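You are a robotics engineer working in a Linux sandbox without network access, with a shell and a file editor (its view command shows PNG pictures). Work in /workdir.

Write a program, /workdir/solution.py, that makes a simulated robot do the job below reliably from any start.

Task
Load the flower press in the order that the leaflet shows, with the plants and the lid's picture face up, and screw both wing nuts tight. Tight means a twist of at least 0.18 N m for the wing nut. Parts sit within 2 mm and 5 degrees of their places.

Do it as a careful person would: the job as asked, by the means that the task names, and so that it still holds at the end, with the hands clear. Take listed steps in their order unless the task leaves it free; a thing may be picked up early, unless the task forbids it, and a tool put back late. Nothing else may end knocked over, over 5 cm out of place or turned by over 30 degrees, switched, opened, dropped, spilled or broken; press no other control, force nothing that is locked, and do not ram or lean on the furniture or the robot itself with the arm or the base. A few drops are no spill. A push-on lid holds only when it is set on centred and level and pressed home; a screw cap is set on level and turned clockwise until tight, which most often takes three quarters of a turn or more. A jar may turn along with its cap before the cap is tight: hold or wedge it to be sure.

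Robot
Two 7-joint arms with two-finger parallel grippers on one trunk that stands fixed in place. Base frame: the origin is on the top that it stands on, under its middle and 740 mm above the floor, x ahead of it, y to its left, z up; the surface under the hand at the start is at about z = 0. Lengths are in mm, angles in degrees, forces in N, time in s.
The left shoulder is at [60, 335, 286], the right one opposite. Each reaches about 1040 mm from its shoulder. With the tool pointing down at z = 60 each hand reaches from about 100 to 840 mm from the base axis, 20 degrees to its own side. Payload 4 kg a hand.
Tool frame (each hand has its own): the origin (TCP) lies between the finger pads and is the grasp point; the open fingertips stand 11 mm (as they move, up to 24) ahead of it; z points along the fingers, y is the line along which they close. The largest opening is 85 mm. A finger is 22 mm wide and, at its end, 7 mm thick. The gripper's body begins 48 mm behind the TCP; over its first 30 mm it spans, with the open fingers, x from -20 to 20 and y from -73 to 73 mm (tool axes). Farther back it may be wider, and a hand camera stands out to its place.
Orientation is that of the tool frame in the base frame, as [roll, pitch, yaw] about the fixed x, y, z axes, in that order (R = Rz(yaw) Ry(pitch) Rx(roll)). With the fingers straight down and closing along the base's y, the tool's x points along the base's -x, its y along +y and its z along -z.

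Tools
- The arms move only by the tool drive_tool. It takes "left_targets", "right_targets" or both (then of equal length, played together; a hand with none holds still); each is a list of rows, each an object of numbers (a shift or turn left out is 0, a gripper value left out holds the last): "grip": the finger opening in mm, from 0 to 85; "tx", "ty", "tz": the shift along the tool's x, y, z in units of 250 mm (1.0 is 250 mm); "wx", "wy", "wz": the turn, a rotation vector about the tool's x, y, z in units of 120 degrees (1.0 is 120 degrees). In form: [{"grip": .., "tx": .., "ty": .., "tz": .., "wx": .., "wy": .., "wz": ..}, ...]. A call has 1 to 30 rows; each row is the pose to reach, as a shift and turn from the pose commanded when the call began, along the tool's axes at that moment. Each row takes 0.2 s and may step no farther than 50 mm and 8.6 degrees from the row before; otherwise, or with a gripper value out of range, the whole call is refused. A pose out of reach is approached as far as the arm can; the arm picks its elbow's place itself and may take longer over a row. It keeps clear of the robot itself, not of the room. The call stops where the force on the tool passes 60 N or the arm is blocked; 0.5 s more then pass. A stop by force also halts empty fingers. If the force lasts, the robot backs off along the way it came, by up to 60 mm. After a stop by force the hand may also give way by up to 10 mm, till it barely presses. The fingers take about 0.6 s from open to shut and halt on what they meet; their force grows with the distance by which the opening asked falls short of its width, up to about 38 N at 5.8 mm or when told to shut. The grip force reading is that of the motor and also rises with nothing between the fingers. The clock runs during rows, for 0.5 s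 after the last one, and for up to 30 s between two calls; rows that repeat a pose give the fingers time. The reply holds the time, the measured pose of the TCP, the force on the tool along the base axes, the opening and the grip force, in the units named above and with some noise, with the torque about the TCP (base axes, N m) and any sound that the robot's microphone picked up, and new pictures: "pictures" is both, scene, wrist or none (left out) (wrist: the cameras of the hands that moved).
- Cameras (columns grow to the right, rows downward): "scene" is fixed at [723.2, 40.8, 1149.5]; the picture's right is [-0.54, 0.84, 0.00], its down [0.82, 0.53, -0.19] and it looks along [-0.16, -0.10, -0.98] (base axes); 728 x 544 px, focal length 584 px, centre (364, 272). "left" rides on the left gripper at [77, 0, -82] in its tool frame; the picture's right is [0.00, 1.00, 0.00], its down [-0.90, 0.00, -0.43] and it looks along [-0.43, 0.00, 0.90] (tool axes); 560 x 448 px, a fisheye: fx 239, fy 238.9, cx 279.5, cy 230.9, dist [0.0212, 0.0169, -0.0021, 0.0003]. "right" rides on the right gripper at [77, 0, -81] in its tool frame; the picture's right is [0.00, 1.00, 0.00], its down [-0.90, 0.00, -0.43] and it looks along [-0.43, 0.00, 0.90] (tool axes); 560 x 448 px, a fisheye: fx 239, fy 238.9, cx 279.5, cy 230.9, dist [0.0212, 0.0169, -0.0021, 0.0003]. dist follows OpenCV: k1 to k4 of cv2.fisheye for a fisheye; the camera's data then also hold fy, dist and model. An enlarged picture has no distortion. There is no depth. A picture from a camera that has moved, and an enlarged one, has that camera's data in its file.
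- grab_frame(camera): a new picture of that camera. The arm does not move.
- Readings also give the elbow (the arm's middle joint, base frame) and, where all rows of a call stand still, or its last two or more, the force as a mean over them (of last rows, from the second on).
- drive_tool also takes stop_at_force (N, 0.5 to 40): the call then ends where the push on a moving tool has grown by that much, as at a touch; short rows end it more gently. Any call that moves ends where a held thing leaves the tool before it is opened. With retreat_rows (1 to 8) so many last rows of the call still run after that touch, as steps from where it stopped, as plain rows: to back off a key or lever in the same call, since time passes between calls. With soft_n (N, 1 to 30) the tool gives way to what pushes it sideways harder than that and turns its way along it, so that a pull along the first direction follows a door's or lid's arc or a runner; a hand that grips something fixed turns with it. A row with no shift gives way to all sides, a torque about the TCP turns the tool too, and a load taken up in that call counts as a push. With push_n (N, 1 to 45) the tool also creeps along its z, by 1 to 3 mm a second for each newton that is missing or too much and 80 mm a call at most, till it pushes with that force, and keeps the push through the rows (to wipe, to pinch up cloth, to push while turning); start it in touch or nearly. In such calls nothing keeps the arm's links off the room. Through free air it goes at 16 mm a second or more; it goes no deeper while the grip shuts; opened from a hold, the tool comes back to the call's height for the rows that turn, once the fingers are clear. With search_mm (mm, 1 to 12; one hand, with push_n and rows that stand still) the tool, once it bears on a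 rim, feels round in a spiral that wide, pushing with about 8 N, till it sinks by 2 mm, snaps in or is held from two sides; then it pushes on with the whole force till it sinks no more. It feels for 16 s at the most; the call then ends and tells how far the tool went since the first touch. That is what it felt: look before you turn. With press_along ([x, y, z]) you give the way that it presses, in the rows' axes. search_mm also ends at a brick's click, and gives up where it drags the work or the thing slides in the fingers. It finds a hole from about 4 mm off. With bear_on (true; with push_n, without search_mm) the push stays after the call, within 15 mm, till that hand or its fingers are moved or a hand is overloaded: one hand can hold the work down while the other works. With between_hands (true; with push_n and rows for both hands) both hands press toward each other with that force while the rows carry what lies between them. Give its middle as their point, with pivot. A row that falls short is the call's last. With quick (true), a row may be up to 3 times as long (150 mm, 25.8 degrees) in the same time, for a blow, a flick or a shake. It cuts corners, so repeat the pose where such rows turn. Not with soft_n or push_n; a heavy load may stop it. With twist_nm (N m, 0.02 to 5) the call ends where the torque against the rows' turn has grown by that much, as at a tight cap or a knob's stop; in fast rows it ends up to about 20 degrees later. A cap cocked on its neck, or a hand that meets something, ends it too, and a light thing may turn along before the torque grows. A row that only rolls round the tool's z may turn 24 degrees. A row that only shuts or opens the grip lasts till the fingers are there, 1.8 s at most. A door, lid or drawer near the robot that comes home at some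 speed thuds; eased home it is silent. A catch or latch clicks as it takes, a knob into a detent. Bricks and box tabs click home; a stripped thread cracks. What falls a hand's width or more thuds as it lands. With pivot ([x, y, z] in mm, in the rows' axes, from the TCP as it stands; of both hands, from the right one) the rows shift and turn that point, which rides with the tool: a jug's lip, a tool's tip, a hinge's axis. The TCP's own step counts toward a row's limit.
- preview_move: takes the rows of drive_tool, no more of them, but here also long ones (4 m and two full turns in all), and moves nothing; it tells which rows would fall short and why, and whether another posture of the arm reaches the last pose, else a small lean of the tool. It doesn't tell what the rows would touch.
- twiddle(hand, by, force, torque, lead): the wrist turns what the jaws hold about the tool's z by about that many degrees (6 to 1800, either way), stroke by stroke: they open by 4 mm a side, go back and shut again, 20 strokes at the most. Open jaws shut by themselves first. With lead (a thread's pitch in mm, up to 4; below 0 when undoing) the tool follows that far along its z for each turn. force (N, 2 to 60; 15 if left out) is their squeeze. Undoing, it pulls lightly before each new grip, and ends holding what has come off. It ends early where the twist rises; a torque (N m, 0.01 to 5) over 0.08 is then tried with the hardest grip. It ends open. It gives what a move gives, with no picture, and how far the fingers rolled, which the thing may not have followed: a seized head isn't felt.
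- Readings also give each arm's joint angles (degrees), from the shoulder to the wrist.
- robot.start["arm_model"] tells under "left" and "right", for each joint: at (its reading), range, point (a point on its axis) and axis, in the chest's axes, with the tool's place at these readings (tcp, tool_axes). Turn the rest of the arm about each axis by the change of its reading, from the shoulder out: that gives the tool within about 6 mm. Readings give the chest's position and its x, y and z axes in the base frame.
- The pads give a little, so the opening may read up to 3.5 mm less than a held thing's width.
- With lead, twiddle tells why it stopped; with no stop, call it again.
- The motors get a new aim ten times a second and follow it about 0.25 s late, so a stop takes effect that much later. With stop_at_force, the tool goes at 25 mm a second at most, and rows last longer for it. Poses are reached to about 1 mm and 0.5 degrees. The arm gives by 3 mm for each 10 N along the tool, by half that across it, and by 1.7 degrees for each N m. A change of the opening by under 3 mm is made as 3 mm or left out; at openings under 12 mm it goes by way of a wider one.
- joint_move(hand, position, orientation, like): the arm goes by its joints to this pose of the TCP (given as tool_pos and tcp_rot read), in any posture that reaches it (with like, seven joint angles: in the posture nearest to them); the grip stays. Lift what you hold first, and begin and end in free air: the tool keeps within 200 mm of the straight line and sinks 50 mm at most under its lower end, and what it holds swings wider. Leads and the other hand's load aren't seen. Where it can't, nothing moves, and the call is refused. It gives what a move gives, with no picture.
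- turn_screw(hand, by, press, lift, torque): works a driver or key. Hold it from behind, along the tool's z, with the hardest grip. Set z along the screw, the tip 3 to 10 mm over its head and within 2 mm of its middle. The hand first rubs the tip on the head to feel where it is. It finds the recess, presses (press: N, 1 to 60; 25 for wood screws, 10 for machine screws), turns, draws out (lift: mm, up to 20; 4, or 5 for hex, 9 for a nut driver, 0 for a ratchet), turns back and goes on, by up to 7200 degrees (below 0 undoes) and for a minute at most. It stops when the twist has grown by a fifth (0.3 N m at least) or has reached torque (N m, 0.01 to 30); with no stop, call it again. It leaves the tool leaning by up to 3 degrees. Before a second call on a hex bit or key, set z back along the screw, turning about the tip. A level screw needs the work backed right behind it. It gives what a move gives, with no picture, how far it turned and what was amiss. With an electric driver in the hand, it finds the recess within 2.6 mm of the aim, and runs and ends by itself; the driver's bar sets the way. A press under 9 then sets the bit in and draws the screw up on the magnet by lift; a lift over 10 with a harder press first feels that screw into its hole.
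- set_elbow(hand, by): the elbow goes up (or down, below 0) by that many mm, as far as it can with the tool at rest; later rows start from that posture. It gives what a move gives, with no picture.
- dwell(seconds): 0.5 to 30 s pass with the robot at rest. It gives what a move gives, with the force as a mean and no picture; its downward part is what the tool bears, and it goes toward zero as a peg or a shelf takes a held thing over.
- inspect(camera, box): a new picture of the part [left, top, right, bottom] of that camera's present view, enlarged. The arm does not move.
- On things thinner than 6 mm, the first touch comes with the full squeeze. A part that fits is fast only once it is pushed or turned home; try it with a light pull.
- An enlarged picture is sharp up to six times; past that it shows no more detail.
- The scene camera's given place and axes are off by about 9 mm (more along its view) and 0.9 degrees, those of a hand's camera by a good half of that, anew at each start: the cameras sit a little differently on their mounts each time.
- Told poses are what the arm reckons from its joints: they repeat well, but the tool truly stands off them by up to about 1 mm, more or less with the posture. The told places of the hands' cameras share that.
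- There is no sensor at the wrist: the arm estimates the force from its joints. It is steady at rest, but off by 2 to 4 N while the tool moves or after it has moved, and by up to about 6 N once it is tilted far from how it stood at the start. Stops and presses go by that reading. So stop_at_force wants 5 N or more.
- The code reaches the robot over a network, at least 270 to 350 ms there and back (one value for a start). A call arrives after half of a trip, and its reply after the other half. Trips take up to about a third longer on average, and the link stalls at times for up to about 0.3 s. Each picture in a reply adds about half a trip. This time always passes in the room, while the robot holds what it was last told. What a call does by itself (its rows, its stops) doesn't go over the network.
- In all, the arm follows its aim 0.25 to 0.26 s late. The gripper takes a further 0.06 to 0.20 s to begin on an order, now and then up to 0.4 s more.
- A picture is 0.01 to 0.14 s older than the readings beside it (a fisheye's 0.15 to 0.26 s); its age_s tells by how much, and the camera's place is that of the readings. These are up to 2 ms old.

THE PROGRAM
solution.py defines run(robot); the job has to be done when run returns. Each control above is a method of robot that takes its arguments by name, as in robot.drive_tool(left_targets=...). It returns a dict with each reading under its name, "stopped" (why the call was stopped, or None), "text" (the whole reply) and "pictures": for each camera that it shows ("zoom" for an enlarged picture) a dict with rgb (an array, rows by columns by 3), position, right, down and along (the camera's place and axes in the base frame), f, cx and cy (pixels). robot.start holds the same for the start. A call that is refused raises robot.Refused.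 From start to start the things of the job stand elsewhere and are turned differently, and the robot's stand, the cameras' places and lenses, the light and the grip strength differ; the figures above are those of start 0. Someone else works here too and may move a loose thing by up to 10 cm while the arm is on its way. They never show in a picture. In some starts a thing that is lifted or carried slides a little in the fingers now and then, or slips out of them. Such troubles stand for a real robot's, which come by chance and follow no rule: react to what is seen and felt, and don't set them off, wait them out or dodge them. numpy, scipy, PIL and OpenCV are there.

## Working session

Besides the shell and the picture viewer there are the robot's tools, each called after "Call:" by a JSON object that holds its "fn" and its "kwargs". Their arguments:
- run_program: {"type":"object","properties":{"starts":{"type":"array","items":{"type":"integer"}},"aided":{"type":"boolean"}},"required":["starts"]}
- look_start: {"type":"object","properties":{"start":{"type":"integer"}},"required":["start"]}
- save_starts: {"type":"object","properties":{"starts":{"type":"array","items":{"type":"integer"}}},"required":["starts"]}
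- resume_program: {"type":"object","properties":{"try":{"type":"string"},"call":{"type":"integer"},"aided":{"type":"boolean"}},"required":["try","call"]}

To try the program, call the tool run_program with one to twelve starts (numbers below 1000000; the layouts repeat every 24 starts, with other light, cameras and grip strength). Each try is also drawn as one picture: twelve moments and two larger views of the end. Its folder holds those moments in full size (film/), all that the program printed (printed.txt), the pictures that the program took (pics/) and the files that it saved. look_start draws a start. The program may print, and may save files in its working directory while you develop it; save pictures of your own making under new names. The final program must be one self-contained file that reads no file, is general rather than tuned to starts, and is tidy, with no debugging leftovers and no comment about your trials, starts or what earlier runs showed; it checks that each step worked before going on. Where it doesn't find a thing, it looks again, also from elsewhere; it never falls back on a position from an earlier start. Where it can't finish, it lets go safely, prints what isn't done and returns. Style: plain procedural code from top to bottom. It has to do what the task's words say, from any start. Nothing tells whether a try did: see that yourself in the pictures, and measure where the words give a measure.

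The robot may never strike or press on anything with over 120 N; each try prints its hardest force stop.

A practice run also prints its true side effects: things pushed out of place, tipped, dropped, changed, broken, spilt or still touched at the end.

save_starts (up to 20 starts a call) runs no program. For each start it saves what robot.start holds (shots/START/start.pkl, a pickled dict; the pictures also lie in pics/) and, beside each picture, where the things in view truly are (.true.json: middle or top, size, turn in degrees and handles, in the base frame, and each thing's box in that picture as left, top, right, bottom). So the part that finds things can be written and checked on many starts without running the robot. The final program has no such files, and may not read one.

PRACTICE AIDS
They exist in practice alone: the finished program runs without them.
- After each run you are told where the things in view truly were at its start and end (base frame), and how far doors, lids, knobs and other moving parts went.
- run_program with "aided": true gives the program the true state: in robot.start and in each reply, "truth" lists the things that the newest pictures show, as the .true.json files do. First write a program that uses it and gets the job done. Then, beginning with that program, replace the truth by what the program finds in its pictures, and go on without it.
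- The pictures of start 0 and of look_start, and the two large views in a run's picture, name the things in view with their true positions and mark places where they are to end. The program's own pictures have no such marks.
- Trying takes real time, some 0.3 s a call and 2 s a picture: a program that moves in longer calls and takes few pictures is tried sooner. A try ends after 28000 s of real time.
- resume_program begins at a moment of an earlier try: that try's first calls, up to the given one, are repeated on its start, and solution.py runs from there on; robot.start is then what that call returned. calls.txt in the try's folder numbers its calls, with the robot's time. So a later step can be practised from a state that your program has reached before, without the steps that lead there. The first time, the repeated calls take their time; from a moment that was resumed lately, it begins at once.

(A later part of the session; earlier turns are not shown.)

View /workdir/tmp/m.png

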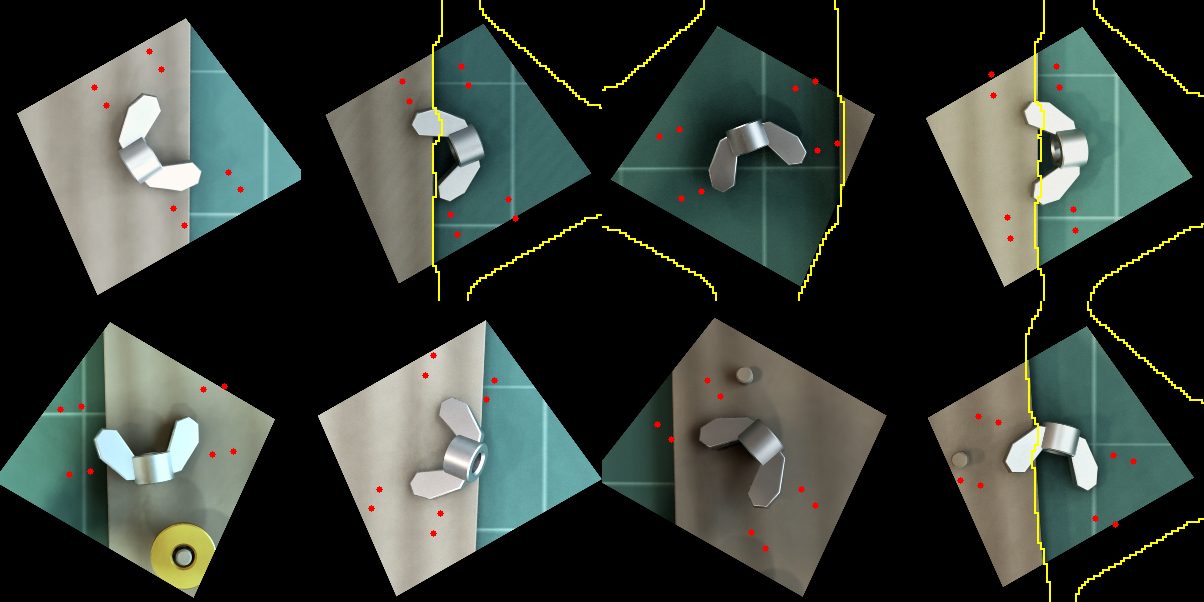

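```bash
cd /workdir && wc -l parts/* && cat mk.sh && cat parts/10_head* parts/20_geom* parts/30_motion*
```

```text
   35 parts/10_head.py
   61 parts/20_geom.py
  120 parts/30_motion.py
   56 parts/40_cam.py
  162 parts/45_look.py
  126 parts/50_plates.py
   89 parts/60_calib.py
   89 parts/65_press.py
  271 parts/70_stack.py
  203 parts/72_small.py
  151 parts/76_washer.py
  175 parts/78_nut.py
   14 parts/90_run.py
 1552 total
#!/bin/bash
# mk.sh [experiment.py]: dev build
cd /workdir; cat parts/*.py $1 tmp/shim.py > solution.py; python3 -m pyflakes solution.py 2>/dev/null | head; python3 -c "import ast;ast.parse(open('solution.py').read())"
"""Load a flower press in the leaflet's order and screw both wing nuts tight.

Lengths are in mm and angles in degrees. A pose is a pair (position, rotation matrix).
"""
import cv2
import numpy as np
from scipy import ndimage
from scipy.optimize import least_squares
from scipy.spatial.transform import Rotation

# The parts of the kit.
ORDER = ["card", "daisy", "blotter", "card", "fern", "blotter", "card", "lid"]
PLATE = (196.0, 54.0)
THICK = {"card": 4.0, "daisy": 3.0, "fern": 3.0, "blotter": 3.0, "lid": 12.0, "base": 10.0}
BASE = (204.0, 62.0)
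BASE_TOP, LID_TOP = 14.0, 50.0
BOLT_X, BOLT_TOP = 82.0, 60.0
BOARD_TOP, BLOCK_TOP = 9.0, 18.0
WASHER_R, WASHER_H = 10.0, 3.0
HUB_R, HUB_H = 6.4, 8.9
MIDDLE = {"washer": 1.5, "nut": 9.0}
WING = [(6.4, 1.8), (8.8, 2.0), (16.1, 10.3), (16.9, 15.9), (13.9, 18.7), (9.7, 17.8), (5.6, 9.4)]
WING_Y, WING_SPAN = 1.65, 33.8

# The hands.
HANDS = ("left", "right")
SIDE = {"left": 1.0, "right": -1.0}
OTHER = {"left": "right", "right": "left"}
WRIST_BACK = 310.0
FREE_X = 420.0
X, Y, Z = np.eye(3)

# What the program knows while it runs.
state = {}


# ---------------------------------------------------------------- geometry

def turn(vector):
    return Rotation.from_rotvec(vector, degrees=True).as_matrix()


def turn_of(matrix):
    return Rotation.from_matrix(matrix).as_rotvec(degrees=True)


def unit(vector):
    return vector / (np.linalg.norm(vector, axis=-1, keepdims=True) + 1e-12)


def wrap(angle, period=360.0):
    return (angle + period / 2) % period - period / 2


def heading(vector):
    return float(np.degrees(np.arctan2(vector[1], vector[0])))


def lean(vector):
    """The angle between a direction and straight up."""
    return float(np.degrees(np.arccos(np.clip(unit(vector)[2], -1, 1))))


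def at_height(point, z):
    return np.array([point[0], point[1], z], float)


def flat_gap(a, b):
    return float(np.hypot(a[0] - b[0], a[1] - b[1]))


def down(yaw):
    """The tool pointing down, with its camera on the side that yaw points to."""
    return turn(yaw * Z) @ turn(180 * X)


def place(pose, points):
    return np.asarray(points) @ pose[1].T + pose[0]


def local(pose, points):
    return (np.asarray(points) - pose[0]) @ pose[1]


def compose(a, b):
    return place(a, b[0]), a[1] @ b[1]


def invert(pose):
    return -pose[0] @ pose[1], pose[1].T


def nudge(pose, step):
    """The pose shifted along and turned about the base axes, by six numbers."""
    return pose[0] + step[:3], turn(step[3:6]) @ pose[1]


# ---------------------------------------------------------------- moving

def note(reply):
    """Keep the readings of a reply."""
    for hand in HANDS:
        if hand + "_tool_pos" in reply:
            state["pose"][hand] = (np.array(reply[hand + "_tool_pos"], float), Rotation.from_euler(
                "xyz", reply[hand + "_tcp_rot"], degrees=True).as_matrix())
            state["width"][hand] = reply[hand + "_gripper_width"]
            state["force"][hand] = np.array(reply[hand + "_force"], float)
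            state["joints"][hand] = np.array(reply[hand + "_joint angles"], float)
    return reply


def pose_gap(a, b):
    return float(np.linalg.norm(a[0] - b[0])), float(np.linalg.norm(turn_of(a[1].T @ b[1])))


def row_to(start, pose):
    shift, spin = local(start, pose[0]) / 250, turn_of(start[1].T @ pose[1]) / 120
    return dict(zip(("tx", "ty", "tz", "wx", "wy", "wz"), map(float, (*shift, *spin))))


def between(a, b, step):
    """Evenly spaced poses from a to b, none farther from the last than a row may go."""
    spin = turn_of(a[1].T @ b[1])
    count = int(max(1, np.ceil(np.linalg.norm(b[0] - a[0]) / step), np.ceil(np.linalg.norm(spin) / 8.0)))
    return [(a[0] + (b[0] - a[0]) * k / count, a[1] @ turn(spin * k / count)) for k in range(1, count + 1)]


def move(hand, *poses, grip=None, step=40.0, **options):
    """Drive through the poses in straight lines. Tells whether the last one was reached."""
    path = [state["aim"][hand]]
    for pose in poses:
        if max(pose_gap(path[-1], pose)) > 0.01:
            path += between(path[-1], pose, step)
    path = path[1:] + path[-1:]
    while path:
        start, count = state["aim"][hand], 1
        while count < min(len(path), 30) and pose_gap(start, path[count])[1] < 100:
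            count += 1
        part, path = path[:count], path[count:]
        rows = [row_to(start, pose) for pose in part]
        if grip is not None:
            rows = [dict(row, grip=float(grip)) for row in rows]
        reply = note(state["robot"].drive_tool(**{hand + "_targets": rows}, **options))
        shift, spin = pose_gap(state["pose"][hand], part[-1])
        if reply["stopped"] or shift > 9 or spin > 4:
            state["aim"][hand] = state["pose"][hand]
            return False
        state["aim"][hand] = part[-1]
    return True


def settle(hand, pose, tolerance=0.5, tries=4):
    """Go to a pose and correct what the readings show to be left over."""
    reached = move(hand, pose)
    for _ in range(tries):
        now, aim = state["pose"][hand], state["aim"][hand]
        shift, spin = pose_gap(now, pose)
        if not reached or (shift < tolerance and spin < 0.6 * tolerance):
            break
        better = nudge(aim, 0.7 * np.r_[pose[0] - now[0], turn_of(pose[1] @ now[1].T)])
        reached = move(hand, better)
    return reached


def set_grip(hand, opening):
    note(state["robot"].drive_tool(**{hand + "_targets": [{"grip": float(opening)}] * 2}))
    return state["width"][hand]


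def tip_reach(opening):
    """How far the fingertips stand ahead of the TCP at an opening."""
    return np.sqrt(57.15 ** 2 - (opening / 2 - 5.5) ** 2) - 32.6


def raised(pose, by):
    return pose[0] + by * Z, pose[1]


def facing(hand, yaw):
    """The tool pointing down; the arms mirror each other, so yaw counts from ahead toward the other arm."""
    return down(-SIDE[hand] * yaw)


def yaw_of(hand, axes):
    """The tool's turn about the vertical, counted so that the wrist never has to wind past its stop."""
    swing = np.cross(axes[:, 2], -Z)
    upright = turn(unit(swing) * lean(-axes[:, 2])) @ axes
    return wrap(-SIDE[hand] * heading(upright[:, 0]) - 30) + 30


def wrist_span(hand, pose):
    """How far the wrist would be from the shoulder."""
    return float(np.linalg.norm(place(pose, -WRIST_BACK * Z) - [60, 335 * SIDE[hand], 286]))


def travel(hand, pose, height=100.0, **options):
    """Go to a pose by way of a safe height, keeping wide of the leaflet and the shoulder."""
    start = state["aim"][hand]
    first = (at_height(start[0], max(start[0][2], height)), start[1])
    last = (at_height(pose[0], max(pose[0][2], height)), pose[1])
    way = [first]
    if flat_gap(first[0], last[0]) > 150 and first[0][0] < FREE_X:
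        way.append((np.array([FREE_X, *first[0][1:]]), first[1]))
    entry = (np.array([FREE_X, *last[0][1:]]), last[1])
    ending = [entry, last] if flat_gap(first[0], last[0]) > 150 and last[0][0] < FREE_X else [last]
    yaws = yaw_of(hand, first[1]), yaw_of(hand, last[1])
    if abs(yaws[1] - yaws[0]) > 120:
        way.append(((way[-1][0] + ending[0][0]) / 2, facing(hand, np.mean(yaws))))
    return move(hand, *way, *ending, pose, **options)


def park(hand):
    pose = (np.array([440, 450 * SIDE[hand], 230.0]), facing(hand, 110))
    if pose_gap(state["aim"][hand], pose)[0] > 5:
        travel(hand, pose, 130)
```

```bash
cd /workdir && cat parts/40_cam* parts/45_look* parts/72_small*
```

```text
# ---------------------------------------------------------------- pictures

def make_view(picture, hand):
    axes = np.column_stack([picture["right"], picture["down"], picture["along"]])
    return {"hand": hand, "rgb": np.asarray(picture["rgb"], np.float32),
            "told": (np.array(picture["position"], float), Rotation.from_matrix(axes).as_matrix()),
            "f": np.array([picture["f"], picture.get("fy", picture["f"])]),
            "c": np.array([picture["cx"], picture["cy"]]), "dist": picture.get("dist")}


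def camera_pose(view, mount=None):
    """Where the camera was, with the error of its mount taken out."""
    mount = state["mount"][view["hand"]] if mount is None else mount
    return compose(view["told"], (mount[:3], turn(mount[3:])))


def project(view, points, mount=None):
    q = local(camera_pose(view, mount), points)
    if view["dist"] is None:
        return q[..., :2] / np.maximum(q[..., 2:], 1e-3) * view["f"] + view["c"]
    radius = np.hypot(q[..., 0], q[..., 1]) + 1e-9
    angle = np.arctan2(radius, q[..., 2])
    bent = angle * np.polyval([*view["dist"][::-1], 1.0], angle ** 2)
    return q[..., :2] * (bent / radius)[..., None] * view["f"] + view["c"]


def sample(image, pixels):
    pixels = np.clip(pixels, -10, 4000).astype(np.float32)
    return cv2.remap(image, pixels[..., 0], pixels[..., 1], cv2.INTER_LINEAR)


def in_picture(view, pixels, margin=2.0):
    height, width = view["rgb"].shape[:2]
    inside = ((pixels[..., 0] > margin) & (pixels[..., 0] < width - 1 - margin)
              & (pixels[..., 1] > margin) & (pixels[..., 1] < height - 1 - margin))
    if view["dist"] is not None:
        inside &= np.linalg.norm(pixels - view["c"], axis=-1) < 0.485 * width - margin
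    return inside


def plane_view(view, pose, size, scale):
    """The picture laid on the x-y plane of a pose; rows run along x and columns along y."""
    x = (np.arange(int(size[0] * scale) + 1)) / scale - size[0] / 2
    y = (np.arange(int(size[1] * scale) + 1)) / scale - size[1] / 2
    grid = np.stack(np.broadcast_arrays(x[:, None], y[None, :], 0.0), axis=-1)
    points = place(pose, grid)
    pixels = project(view, points)
    return sample(view["rgb"], pixels), in_picture(view, pixels), points


def is_mat(rgb):
    """The green of the cutting mat."""
    red, green, blue = rgb[..., 0], rgb[..., 1], rgb[..., 2]
    return (green > 1.1 * red + 4) & (green * green > 1.38 * red * blue)


def look(hand):
    view = make_view(state["robot"].grab_frame(camera=hand)["pictures"][hand], hand)
    return dict(view, width=state["width"].get(hand))


def lens_now(hand):
    """A view without a picture of where the hand's camera is now."""
    return dict(state["lens"][hand], told=compose(state["pose"][hand], state["seat"][hand]))


def zoom(hand, point, radius):
    """An enlarged picture of the given radius round a point."""
    lens = lens_now(hand)
    half = max(radius * lens["f"][0] / np.linalg.norm(point - camera_pose(lens)[0]), 20)
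    size = np.array(lens["rgb"].shape[1::-1])
    half = min(half, size[1] / 2 - 1)
    middle = np.clip(project(lens, point), half, size - half)
    box = [int(round(value)) for value in (*(middle - half), *(middle + half))]
    view = make_view(state["robot"].inspect(camera=hand, box=box)["pictures"]["zoom"], hand)
    return dict(view, width=state["width"][hand])


def tool_pose(view):
    return compose(view["told"], invert(state["seat"][view["hand"]]))


def behind_gripper(view, points):
    """Which points the hand's own fingers and body hide from its camera."""
    hidden = np.zeros(points.shape[:-1], bool)
    if view.get("width") is None:
        return hidden
    tool = tool_pose(view)
    eye, points = local(tool, camera_pose(view)[0]), local(tool, points)
    half, tip = view["width"] / 2, tip_reach(view["width"])
    for plane in (20, 13, 6, 0, -6, -13, -20):
        share = (plane - eye[0]) / np.minimum(points[..., 0] - eye[0], -1e-6)
        y = np.abs(eye[1] + share * (points[..., 1] - eye[1]))
        z = eye[2] + share * (points[..., 2] - eye[2])
        inner = 8 + (half - 8) * (z + 50) / (tip + 14)
        solid = (z < tip - 34) & (y < half + 36) & ((y > inner) | (z < -50))
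        if abs(plane) < 15:
            solid |= (z < tip + 2) & (y > half - 1.5) & (y < half + 15)
        hidden |= solid & (share < 1)
    return hidden


def find_edges(view, points, tangents, reach, darker=0.5):
    """The strongest edge across each point of an anticlockwise outline; one with a dark inside counts by darker."""
    pixels = project(view, points)
    along = unit(project(view, points + 0.1 * tangents) - pixels)
    across = np.column_stack([-along[:, 1], along[:, 0]])
    scale = view["f"][0] / np.linalg.norm(points - camera_pose(view)[0], axis=1)
    span = np.maximum(reach * scale, 2.0)
    offsets = np.linspace(-1, 1, 41) * span[:, None]
    line = pixels[:, None] + offsets[..., None] * across[:, None]
    change = sum(sample(view["rgb"], line + (shift * along - 0.9 * across)[:, None])
                 - sample(view["rgb"], line + (shift * along + 0.9 * across)[:, None]) for shift in (-1.5, 0, 1.5)) / 3
    strength = np.linalg.norm(change, axis=2) * np.where(change.sum(axis=2) > 0, 1.0, darker)
    rows, best = np.arange(len(points)), np.argmax(strength[:, 1:-1], axis=1) + 1
    before, peak, after = strength[rows, best - 1], strength[rows, best], strength[rows, best + 1]
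    offset = offsets[rows, best] + span / 40 * np.clip((before - after) / np.minimum(before - 2 * peak + after, -1e-6), -1, 1)
    visible = in_picture(view, pixels, span + 3) & ~behind_gripper(view, points)
    good = visible & (peak > 8) & (peak >= before) & (peak >= after)
    return pixels + offset[:, None] * across, across, scale, visible, good


def plate_outline(kind, eye):
    """Points and tangents of a plate's silhouette as seen from eye; the origin is the middle of its top."""
    size = BASE if kind == "base" else PLATE
    points, tangents = [], []
    for outward, half, length, gap in ((X, size[0], size[1], 1.5), (Y, size[1], size[0], 3.0)):
        for normal in (outward, -outward):
            tangent = np.cross(Z, normal)
            runs = np.arange(9 - length / 2, length / 2 - 8.9, gap)
            depth = THICK[kind] if eye @ normal > half / 2 else 0.0
            points.append(normal * half / 2 + runs[:, None] * tangent - depth * Z)
            tangents.append(np.tile(tangent, (len(runs), 1)))
    return np.vstack(points), np.vstack(tangents)


def outline_edges(view, pose, kind, reach):
    points, tangents = plate_outline(kind, local(pose, camera_pose(view)[0]))
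    pixels, across, scale, visible, good = find_edges(view, place(pose, points), tangents @ pose[1].T, reach)
    sides = np.argmax(tangents @ np.array([X, Y, -X, -Y]).T, axis=1)
    return {"view": view, "points": points[good], "pixels": pixels[good], "across": across[good],
            "scale": scale[good], "sides": sides[good], "visible": np.bincount(sides[visible], minlength=4)}


def misfit(edges, pose, swell, mount=None):
    """Pixel distances of found edges from the model; bright things look larger by swell."""
    model = project(edges["view"], place(pose, edges["points"]), mount)
    return ((model - edges["pixels"]) * edges["across"]).sum(axis=1) + swell


def fit_plate(views, pose, kind, reaches=(6, 3, 1.5, 0.8), tilt=5.0, height=10.0):
    """Fit a plate's outline to pictures. Gives its pose and the share of the outline that was found."""
    spread = np.array([30, 30, height, tilt, tilt, 20, 0.15])
    step = np.zeros(7)
    for reach in reaches:
        found = [outline_edges(view, nudge(pose, step), kind, reach) for view in views]
        if sum(len(edges["points"]) for edges in found) < 25:
            return pose, 0.0

        def residuals(x):
            errors = np.concatenate([misfit(edges, nudge(pose, x), x[6]) for edges in found])
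            return np.r_[np.arcsinh(errors / 0.5), x / spread]

        step = least_squares(residuals, step, loss="soft_l1", x_scale=np.minimum(spread, 1), max_nfev=25).x
    pose = nudge(pose, step)
    close = sum(np.bincount(edges["sides"], np.abs(misfit(edges, pose, step[6])) < np.maximum(0.8, 0.3 * edges["scale"]), 4)
                for edges in found)
    visible = sum(edges["visible"] for edges in found)
    worst = np.min(close / np.maximum(visible, 1), where=visible > 8, initial=1.0)
    return pose, 0.65 * close.sum() / max(visible.sum(), 1) + 0.35 * worst


def edge_maps(view, blur):
    """For eight directions, how clearly each pixel lies on an edge across that direction (0 to 1)."""
    image = cv2.GaussianBlur(view["rgb"], (0, 0), blur)
    dx, dy = (cv2.Sobel(image, cv2.CV_32F, *order) * (blur / 3.2) for order in ((1, 0), (0, 1)))
    xx, xy, yy = (dx * dx).sum(axis=2), (dx * dy).sum(axis=2), (dy * dy).sum(axis=2)
    size = np.sqrt(xx + yy)
    direction = 0.5 * np.arctan2(2 * xy, xx - yy)
    clear = size / (size + 14)
    return np.array([clear * np.cos(direction - k * np.pi / 8) ** 8 for k in range(8)], np.float32)


def shift_scores(view, maps, points, tangents, reach):
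    """How well a model's edges fit the picture for each shift of up to reach pixels."""
    pixels = project(view, points)
    along = project(view, points + 0.1 * tangents) - pixels
    bins = np.round(np.arctan2(along[:, 0], -along[:, 1]) * 8 / np.pi).astype(int) % 8
    usable = in_picture(view, pixels, reach + 1)
    total = np.zeros((2 * reach + 1, 2 * reach + 1), np.float32)
    for k, (column, row) in zip(bins[usable], np.round(pixels[usable]).astype(int)):
        total += maps[k, row - reach:row + reach + 1, column - reach:column + reach + 1]
    return total / len(points)


def on_plane(view, pixel, z):
    """The point at height z that a pixel of an enlarged picture shows."""
    eye, axes = camera_pose(view)
    ray = axes @ np.append((pixel - view["c"]) / view["f"], 1.0)
    return eye + ray * (z - eye[2]) / ray[2]


def ring(centre, radius, count):
    angles = np.arange(count) * 2 * np.pi / count
    outward = np.column_stack([np.cos(angles), np.sin(angles), np.zeros(count)])
    return centre + radius * outward, np.cross(Z, outward)


def best_shift(view, points, tangents, centre, reach):
    """Slide a level model over an enlarged picture. Gives where its centre fits best, and how well."""
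    scale = view["f"][0] / np.linalg.norm(centre - camera_pose(view)[0])
    span = int(reach * scale)
    scores = shift_scores(view, edge_maps(view, max(0.12 * scale, 1.0)), points, tangents, span)
    scores = cv2.GaussianBlur(scores, (0, 0), 0.06 * scale)
    row, column = np.unravel_index(np.argmax(scores), scores.shape)
    return on_plane(view, project(view, centre) + [column - span, row - span], centre[2]), float(scores.max())


# ---------------------------------------------------------------- finding washers and nuts
# Their frames have the origin in the middle of the foot and z along the hole; a nut's x runs along its wings.

def part_model(kind):
    """A washer or nut as convex solids (outward normals with distances) and points along its sharp edges."""
    radius, height = (HUB_R, HUB_H) if kind == "nut" else (WASHER_R, WASHER_H)
    solids = [(np.vstack([ring(np.zeros(3), 1.0, 16)[0], Z, -Z]), np.r_[np.full(16, radius), height, 0])]
    lines = [ring(z * Z, r, int(4.8 * r)) for z in (0, height) for r in (radius, 4.1)]
    if kind == "nut":
        corners = np.array([[x, WING_Y, z] for x, z in WING])
        runs = np.roll(corners, -1, axis=0) - corners
        normals = unit(np.cross(Y, runs))
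        distances = np.r_[(normals * corners).sum(axis=1), WING_Y, WING_Y]
        solids += [(np.vstack([normals * [side, 1, 1], Y, -Y]), distances) for side in (1, -1)]
        for corner, run in zip(corners, runs):
            count = int(np.linalg.norm(run) / 1.3) + 1
            points = corner + (np.arange(count)[:, None] + 0.5) / count * run
            for mirror in ((1, 1, 1), (1, -1, 1), (-1, 1, 1), (-1, -1, 1)):
                lines.append((points * mirror, np.tile(unit(run) * mirror, (count, 1))))
    return {"solids": solids, "radius": radius, "height": height,
            "points": np.vstack([line[0] for line in lines]), "tangents": np.vstack([line[1] for line in lines])}


def part_edges(kind, view, pose):
    """The points and tangents of the edges that a view shows of a part, in the part's frame."""
    model, eye = state["models"][kind], local(pose, camera_pose(view)[0])
    flanks = np.array([side * model["radius"] * unit(np.cross(Z, eye)) + z * Z
                       for side in (1, -1) for z in np.arange(1, model["height"], 1.2)])
    points = np.vstack([model["points"], flanks])
    tangents = np.vstack([model["tangents"], np.tile(Z, (len(flanks), 1))])
    visible = np.ones(len(points), bool)
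    for normals, distances in model["solids"]:
        room, rate = distances - 0.1 - points @ normals.T, (eye - points) @ normals.T
        reach = room / np.where(np.abs(rate) < 1e-9, 1e-9, rate)
        visible &= np.where(rate < 0, reach, 0).max(axis=1, initial=0) >= np.where(rate >= 0, reach, 1).min(axis=1)
    return points[visible], tangents[visible]


def middle_of(kind, pose):
    return place(pose, MIDDLE[kind] * Z)


def shrunk(view, point, scale):
    """An enlarged picture brought to about that many pixels for each mm at a point."""
    factor = min(1.0, scale * np.linalg.norm(point - camera_pose(view)[0]) / view["f"][0])
    size = np.round(np.array(view["rgb"].shape[1::-1]) * factor).astype(int)
    factor = size / view["rgb"].shape[1::-1]
    rgb = cv2.resize(view["rgb"], size.tolist(), interpolation=cv2.INTER_AREA)
    return dict(view, rgb=rgb, f=view["f"] * factor, c=(view["c"] + 0.5) * factor - 0.5)


def attitudes(kind):
    """The ways in which a part may stand, lie or lean."""
    if kind == "washer":
        return [np.eye(3)] + [turn(yaw * Z) @ turn(tilt * X) for yaw in range(0, 360, 30) for tilt in (15, 30, 45)]
    upright = [turn(yaw * Z) for yaw in range(0, 180, 12)]
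    return upright + [turn(yaw * Z) @ turn(tilt * X) @ turn(roll * Z) for yaw in range(0, 360, 12)
                      for tilt in (55, 75, 92, 112, 130) for roll in (-18, 0, 18)]


def guess_parts(kind, views, centre, reach, rises):
    """Slide a part over the pictures in every attitude. Gives scores and poses, the best first."""
    views = [shrunk(view, centre, 2.0) for view in views]
    maps = [np.array([cv2.GaussianBlur(cv2.dilate(layer, np.ones((2, 2))), (0, 0), 0.7) for layer in edge_maps(view, 0.7)])
            for view in views]
    steps = np.arange(-reach, reach + 0.1, 0.6)
    places = centre + np.stack(np.meshgrid(steps, steps, rises), axis=-1).reshape(-1, len(rises), 3)
    shifts = [(project(view, places) - project(view, centre)).astype(np.float32) for view in views]
    found = []
    for axes in attitudes(kind):
        pose, total = (centre - MIDDLE[kind] * axes[:, 2], axes), 0
        for view, layers, shift in zip(views, maps, shifts):
            points, tangents = part_edges(kind, view, pose)
            span = int(np.abs(shift).max()) + 1
            total = total + sample(shift_scores(view, layers, place(pose, points), tangents @ axes.T, span), shift + span)
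        best = np.unravel_index(np.argmax(total), total.shape)
        found.append((total[best] / len(views), (pose[0] + places[best] - centre, axes)))
    return sorted(found, key=lambda item: -item[0])


def part_match(kind, view, pose):
    """How clearly a picture shows edges where a part in that pose has them (0 to 1)."""
    view = shrunk(view, pose[0], 4.0)
    points, tangents = part_edges(kind, view, pose)
    shown = ~behind_gripper(view, place(pose, points))
    if shown.sum() < 15:
        return 0.0
    return float(shift_scores(view, edge_maps(view, 0.8), place(pose, points[shown]), tangents[shown] @ pose[1].T, 1).max())


def fit_part(kind, views, pose, reaches=(1.8, 1.2, 0.8, 0.5), spread=(5, 5, 5, 20, 20, 20), frame=np.eye(3)):
    """Fit a part's edges to pictures; spread bounds its shift and turn in a frame. Gives its pose and its match."""
    middle, step = (middle_of(kind, pose), pose[1]), np.zeros(6)

    def pose_at(x):
        return compose(nudge(middle, np.r_[frame @ x[:3], frame @ x[3:]]), (-MIDDLE[kind] * Z, np.eye(3)))

    def errors(x):
        return np.concatenate([misfit(edges, pose_at(x), 0.0) / edges["scale"] for edges in found])

    for reach in reaches:
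        found, pose = [], pose_at(step)
        for view in views:
            points, tangents = part_edges(kind, view, pose)
            pixels, across, scale, _, good = find_edges(view, place(pose, points), tangents @ pose[1].T, reach, 1.0)
            found.append({"view": view, "points": points[good], "pixels": pixels[good], "across": across[good],
                          "scale": scale[good]})
        if len(errors(step)) < 15:
            return pose, 0.0
        step = least_squares(lambda x: np.r_[np.arcsinh(errors(x) / 0.2), x / spread, (x / spread) ** 2], step,
                             loss="soft_l1", x_scale=(1, 1, 1, 5, 5, 5), max_nfev=12).x
    pose = pose_at(step)
    return pose, float(np.mean([part_match(kind, view, pose) for view in views]))


def part_in(kind, views, centre, reach, rises):
    """The pose of the part that enlarged pictures of one place show, and how well it matches."""
    fits, tried = [], []
    for _, pose in guess_parts(kind, views, centre, reach, rises):
        if len(fits) < 5 and all(pose_gap(pose, other)[0] > 4 or pose_gap(pose, other)[1] > 20 for other in tried):
            tried.append(pose)
            fits.append(fit_part(kind, views, pose))
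    return max(fits, key=lambda fit: fit[1])


def clutter(view, centre, size):
    """Places where a picture shows edges of all directions, as a small part has them; the clearest first."""
    rgb, seen, points = plane_view(view, (at_height(centre, 12), np.eye(3)), size, 1.0)
    seen = cv2.erode((seen & ~behind_gripper(view, points)).astype(np.uint8), np.ones((21, 21)))
    maps = edge_maps({"rgb": 60 * np.log(rgb + 25)}, 0.8)
    strength = [cv2.GaussianBlur(np.maximum(layer - 0.15, 0), (0, 0), 7) for layer in maps]
    score = np.sort(strength, axis=0)[:4].mean(axis=0) * seen
    rows, columns = np.nonzero((score > 0.02) & (score == cv2.dilate(score, np.ones((21, 21)))))
    return points[rows, columns][np.argsort(-score[rows, columns])]


def over_lid(point, margin=0.0):
    x, y, _ = local(state["press"], point)
    return abs(x) < PLATE[0] / 2 + margin and abs(y) < PLATE[1] / 2 + margin


def measure_part(hand, kind, centre):
    """Look at a part closely from four sides. Gives its pose and the pictures, or None."""
    axes = facing(hand, 90)
    z = 105 if over_lid(centre, 130) else 78
    for _ in range(2):
        views = []
        for x, y in ((0, 0), (15, 65), (15, -65), (70, 0)):
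            travel(hand, camera_over(hand, centre + axes @ [x, y, 0], axes, z), z, grip=85)
            views.append(zoom(hand, centre, 36))
        pose, match = part_in(kind, views, centre, 9, np.arange(-10.5, 10.6, 1.5))
        keep("part", views, pose, kind)
        say("part", kind, middle_of(kind, pose), lean(pose[1][:, 2]), 90 - lean(pose[1][:, 0]), match)
        if match > 0.4:
            return pose, views
        pose, match = part_in(kind, views[:1], centre, 16, [0.0])
        if match < 0.36:
            break
        centre = middle_of(kind, pose)
    return None


def spot_part(hand, kind, x, y):
    """Look down from a height and try the likely places round there. Gives what measure_part gives."""
    travel(hand, (np.array([max(x + 40, 400), y, 165.0]), facing(hand, 165)), 130, grip=85)
    view = look(hand)
    keep("spot", view)
    eye, places, on_lid = camera_pose(view)[0], [], []
    for point in clutter(view, np.array([x, y, 0]), (300, 380)):
        high = eye + (point - eye) * (eye[2] - LID_TOP - 5) / (eye[2] - point[2])
        if over_lid(high):
            on_lid.append(high)
        elif point[0] > 335 or abs(point[1]) > 290:
            places.append(point)
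    likely = []
    for point in places[:5] + on_lid[:6] + places[5:8]:
        if all(flat_gap(point, bolt_tip(end)) > 20 for end in state["fitted"][kind]):
            close = zoom(hand, point, 36)
            pose, match = part_in(kind, [close], point, 12, [0.0])
            keep("try", close, pose, kind)
            say("  try", kind, point, match)
            if match > 0.36:
                likely.append((match, at_height(middle_of(kind, pose), point[2])))
            if match > 0.5:
                break
    for _, centre in sorted(likely, key=lambda item: -item[0])[:3]:
        found = measure_part(hand, kind, centre)
        if found is not None:
            return found
    return None


def find_part(hand, kind, near):
    """A loose washer or nut: first where it was last seen, then over the hand's side of the table."""
    park(OTHER[hand])
    stations = [(x, y * SIDE[hand]) for x, y in ((520, 400), (380, 420), (630, 400), (540, 200), (400, 170),
                                                 (500, 0), (620, 0), (500, 540), (500, -150))]
    for x, y in ([] if near is None else [near[:2]]) + stations:
        found = spot_part(hand, kind, x, y)
        if found is not None:
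            return found
    return None
```

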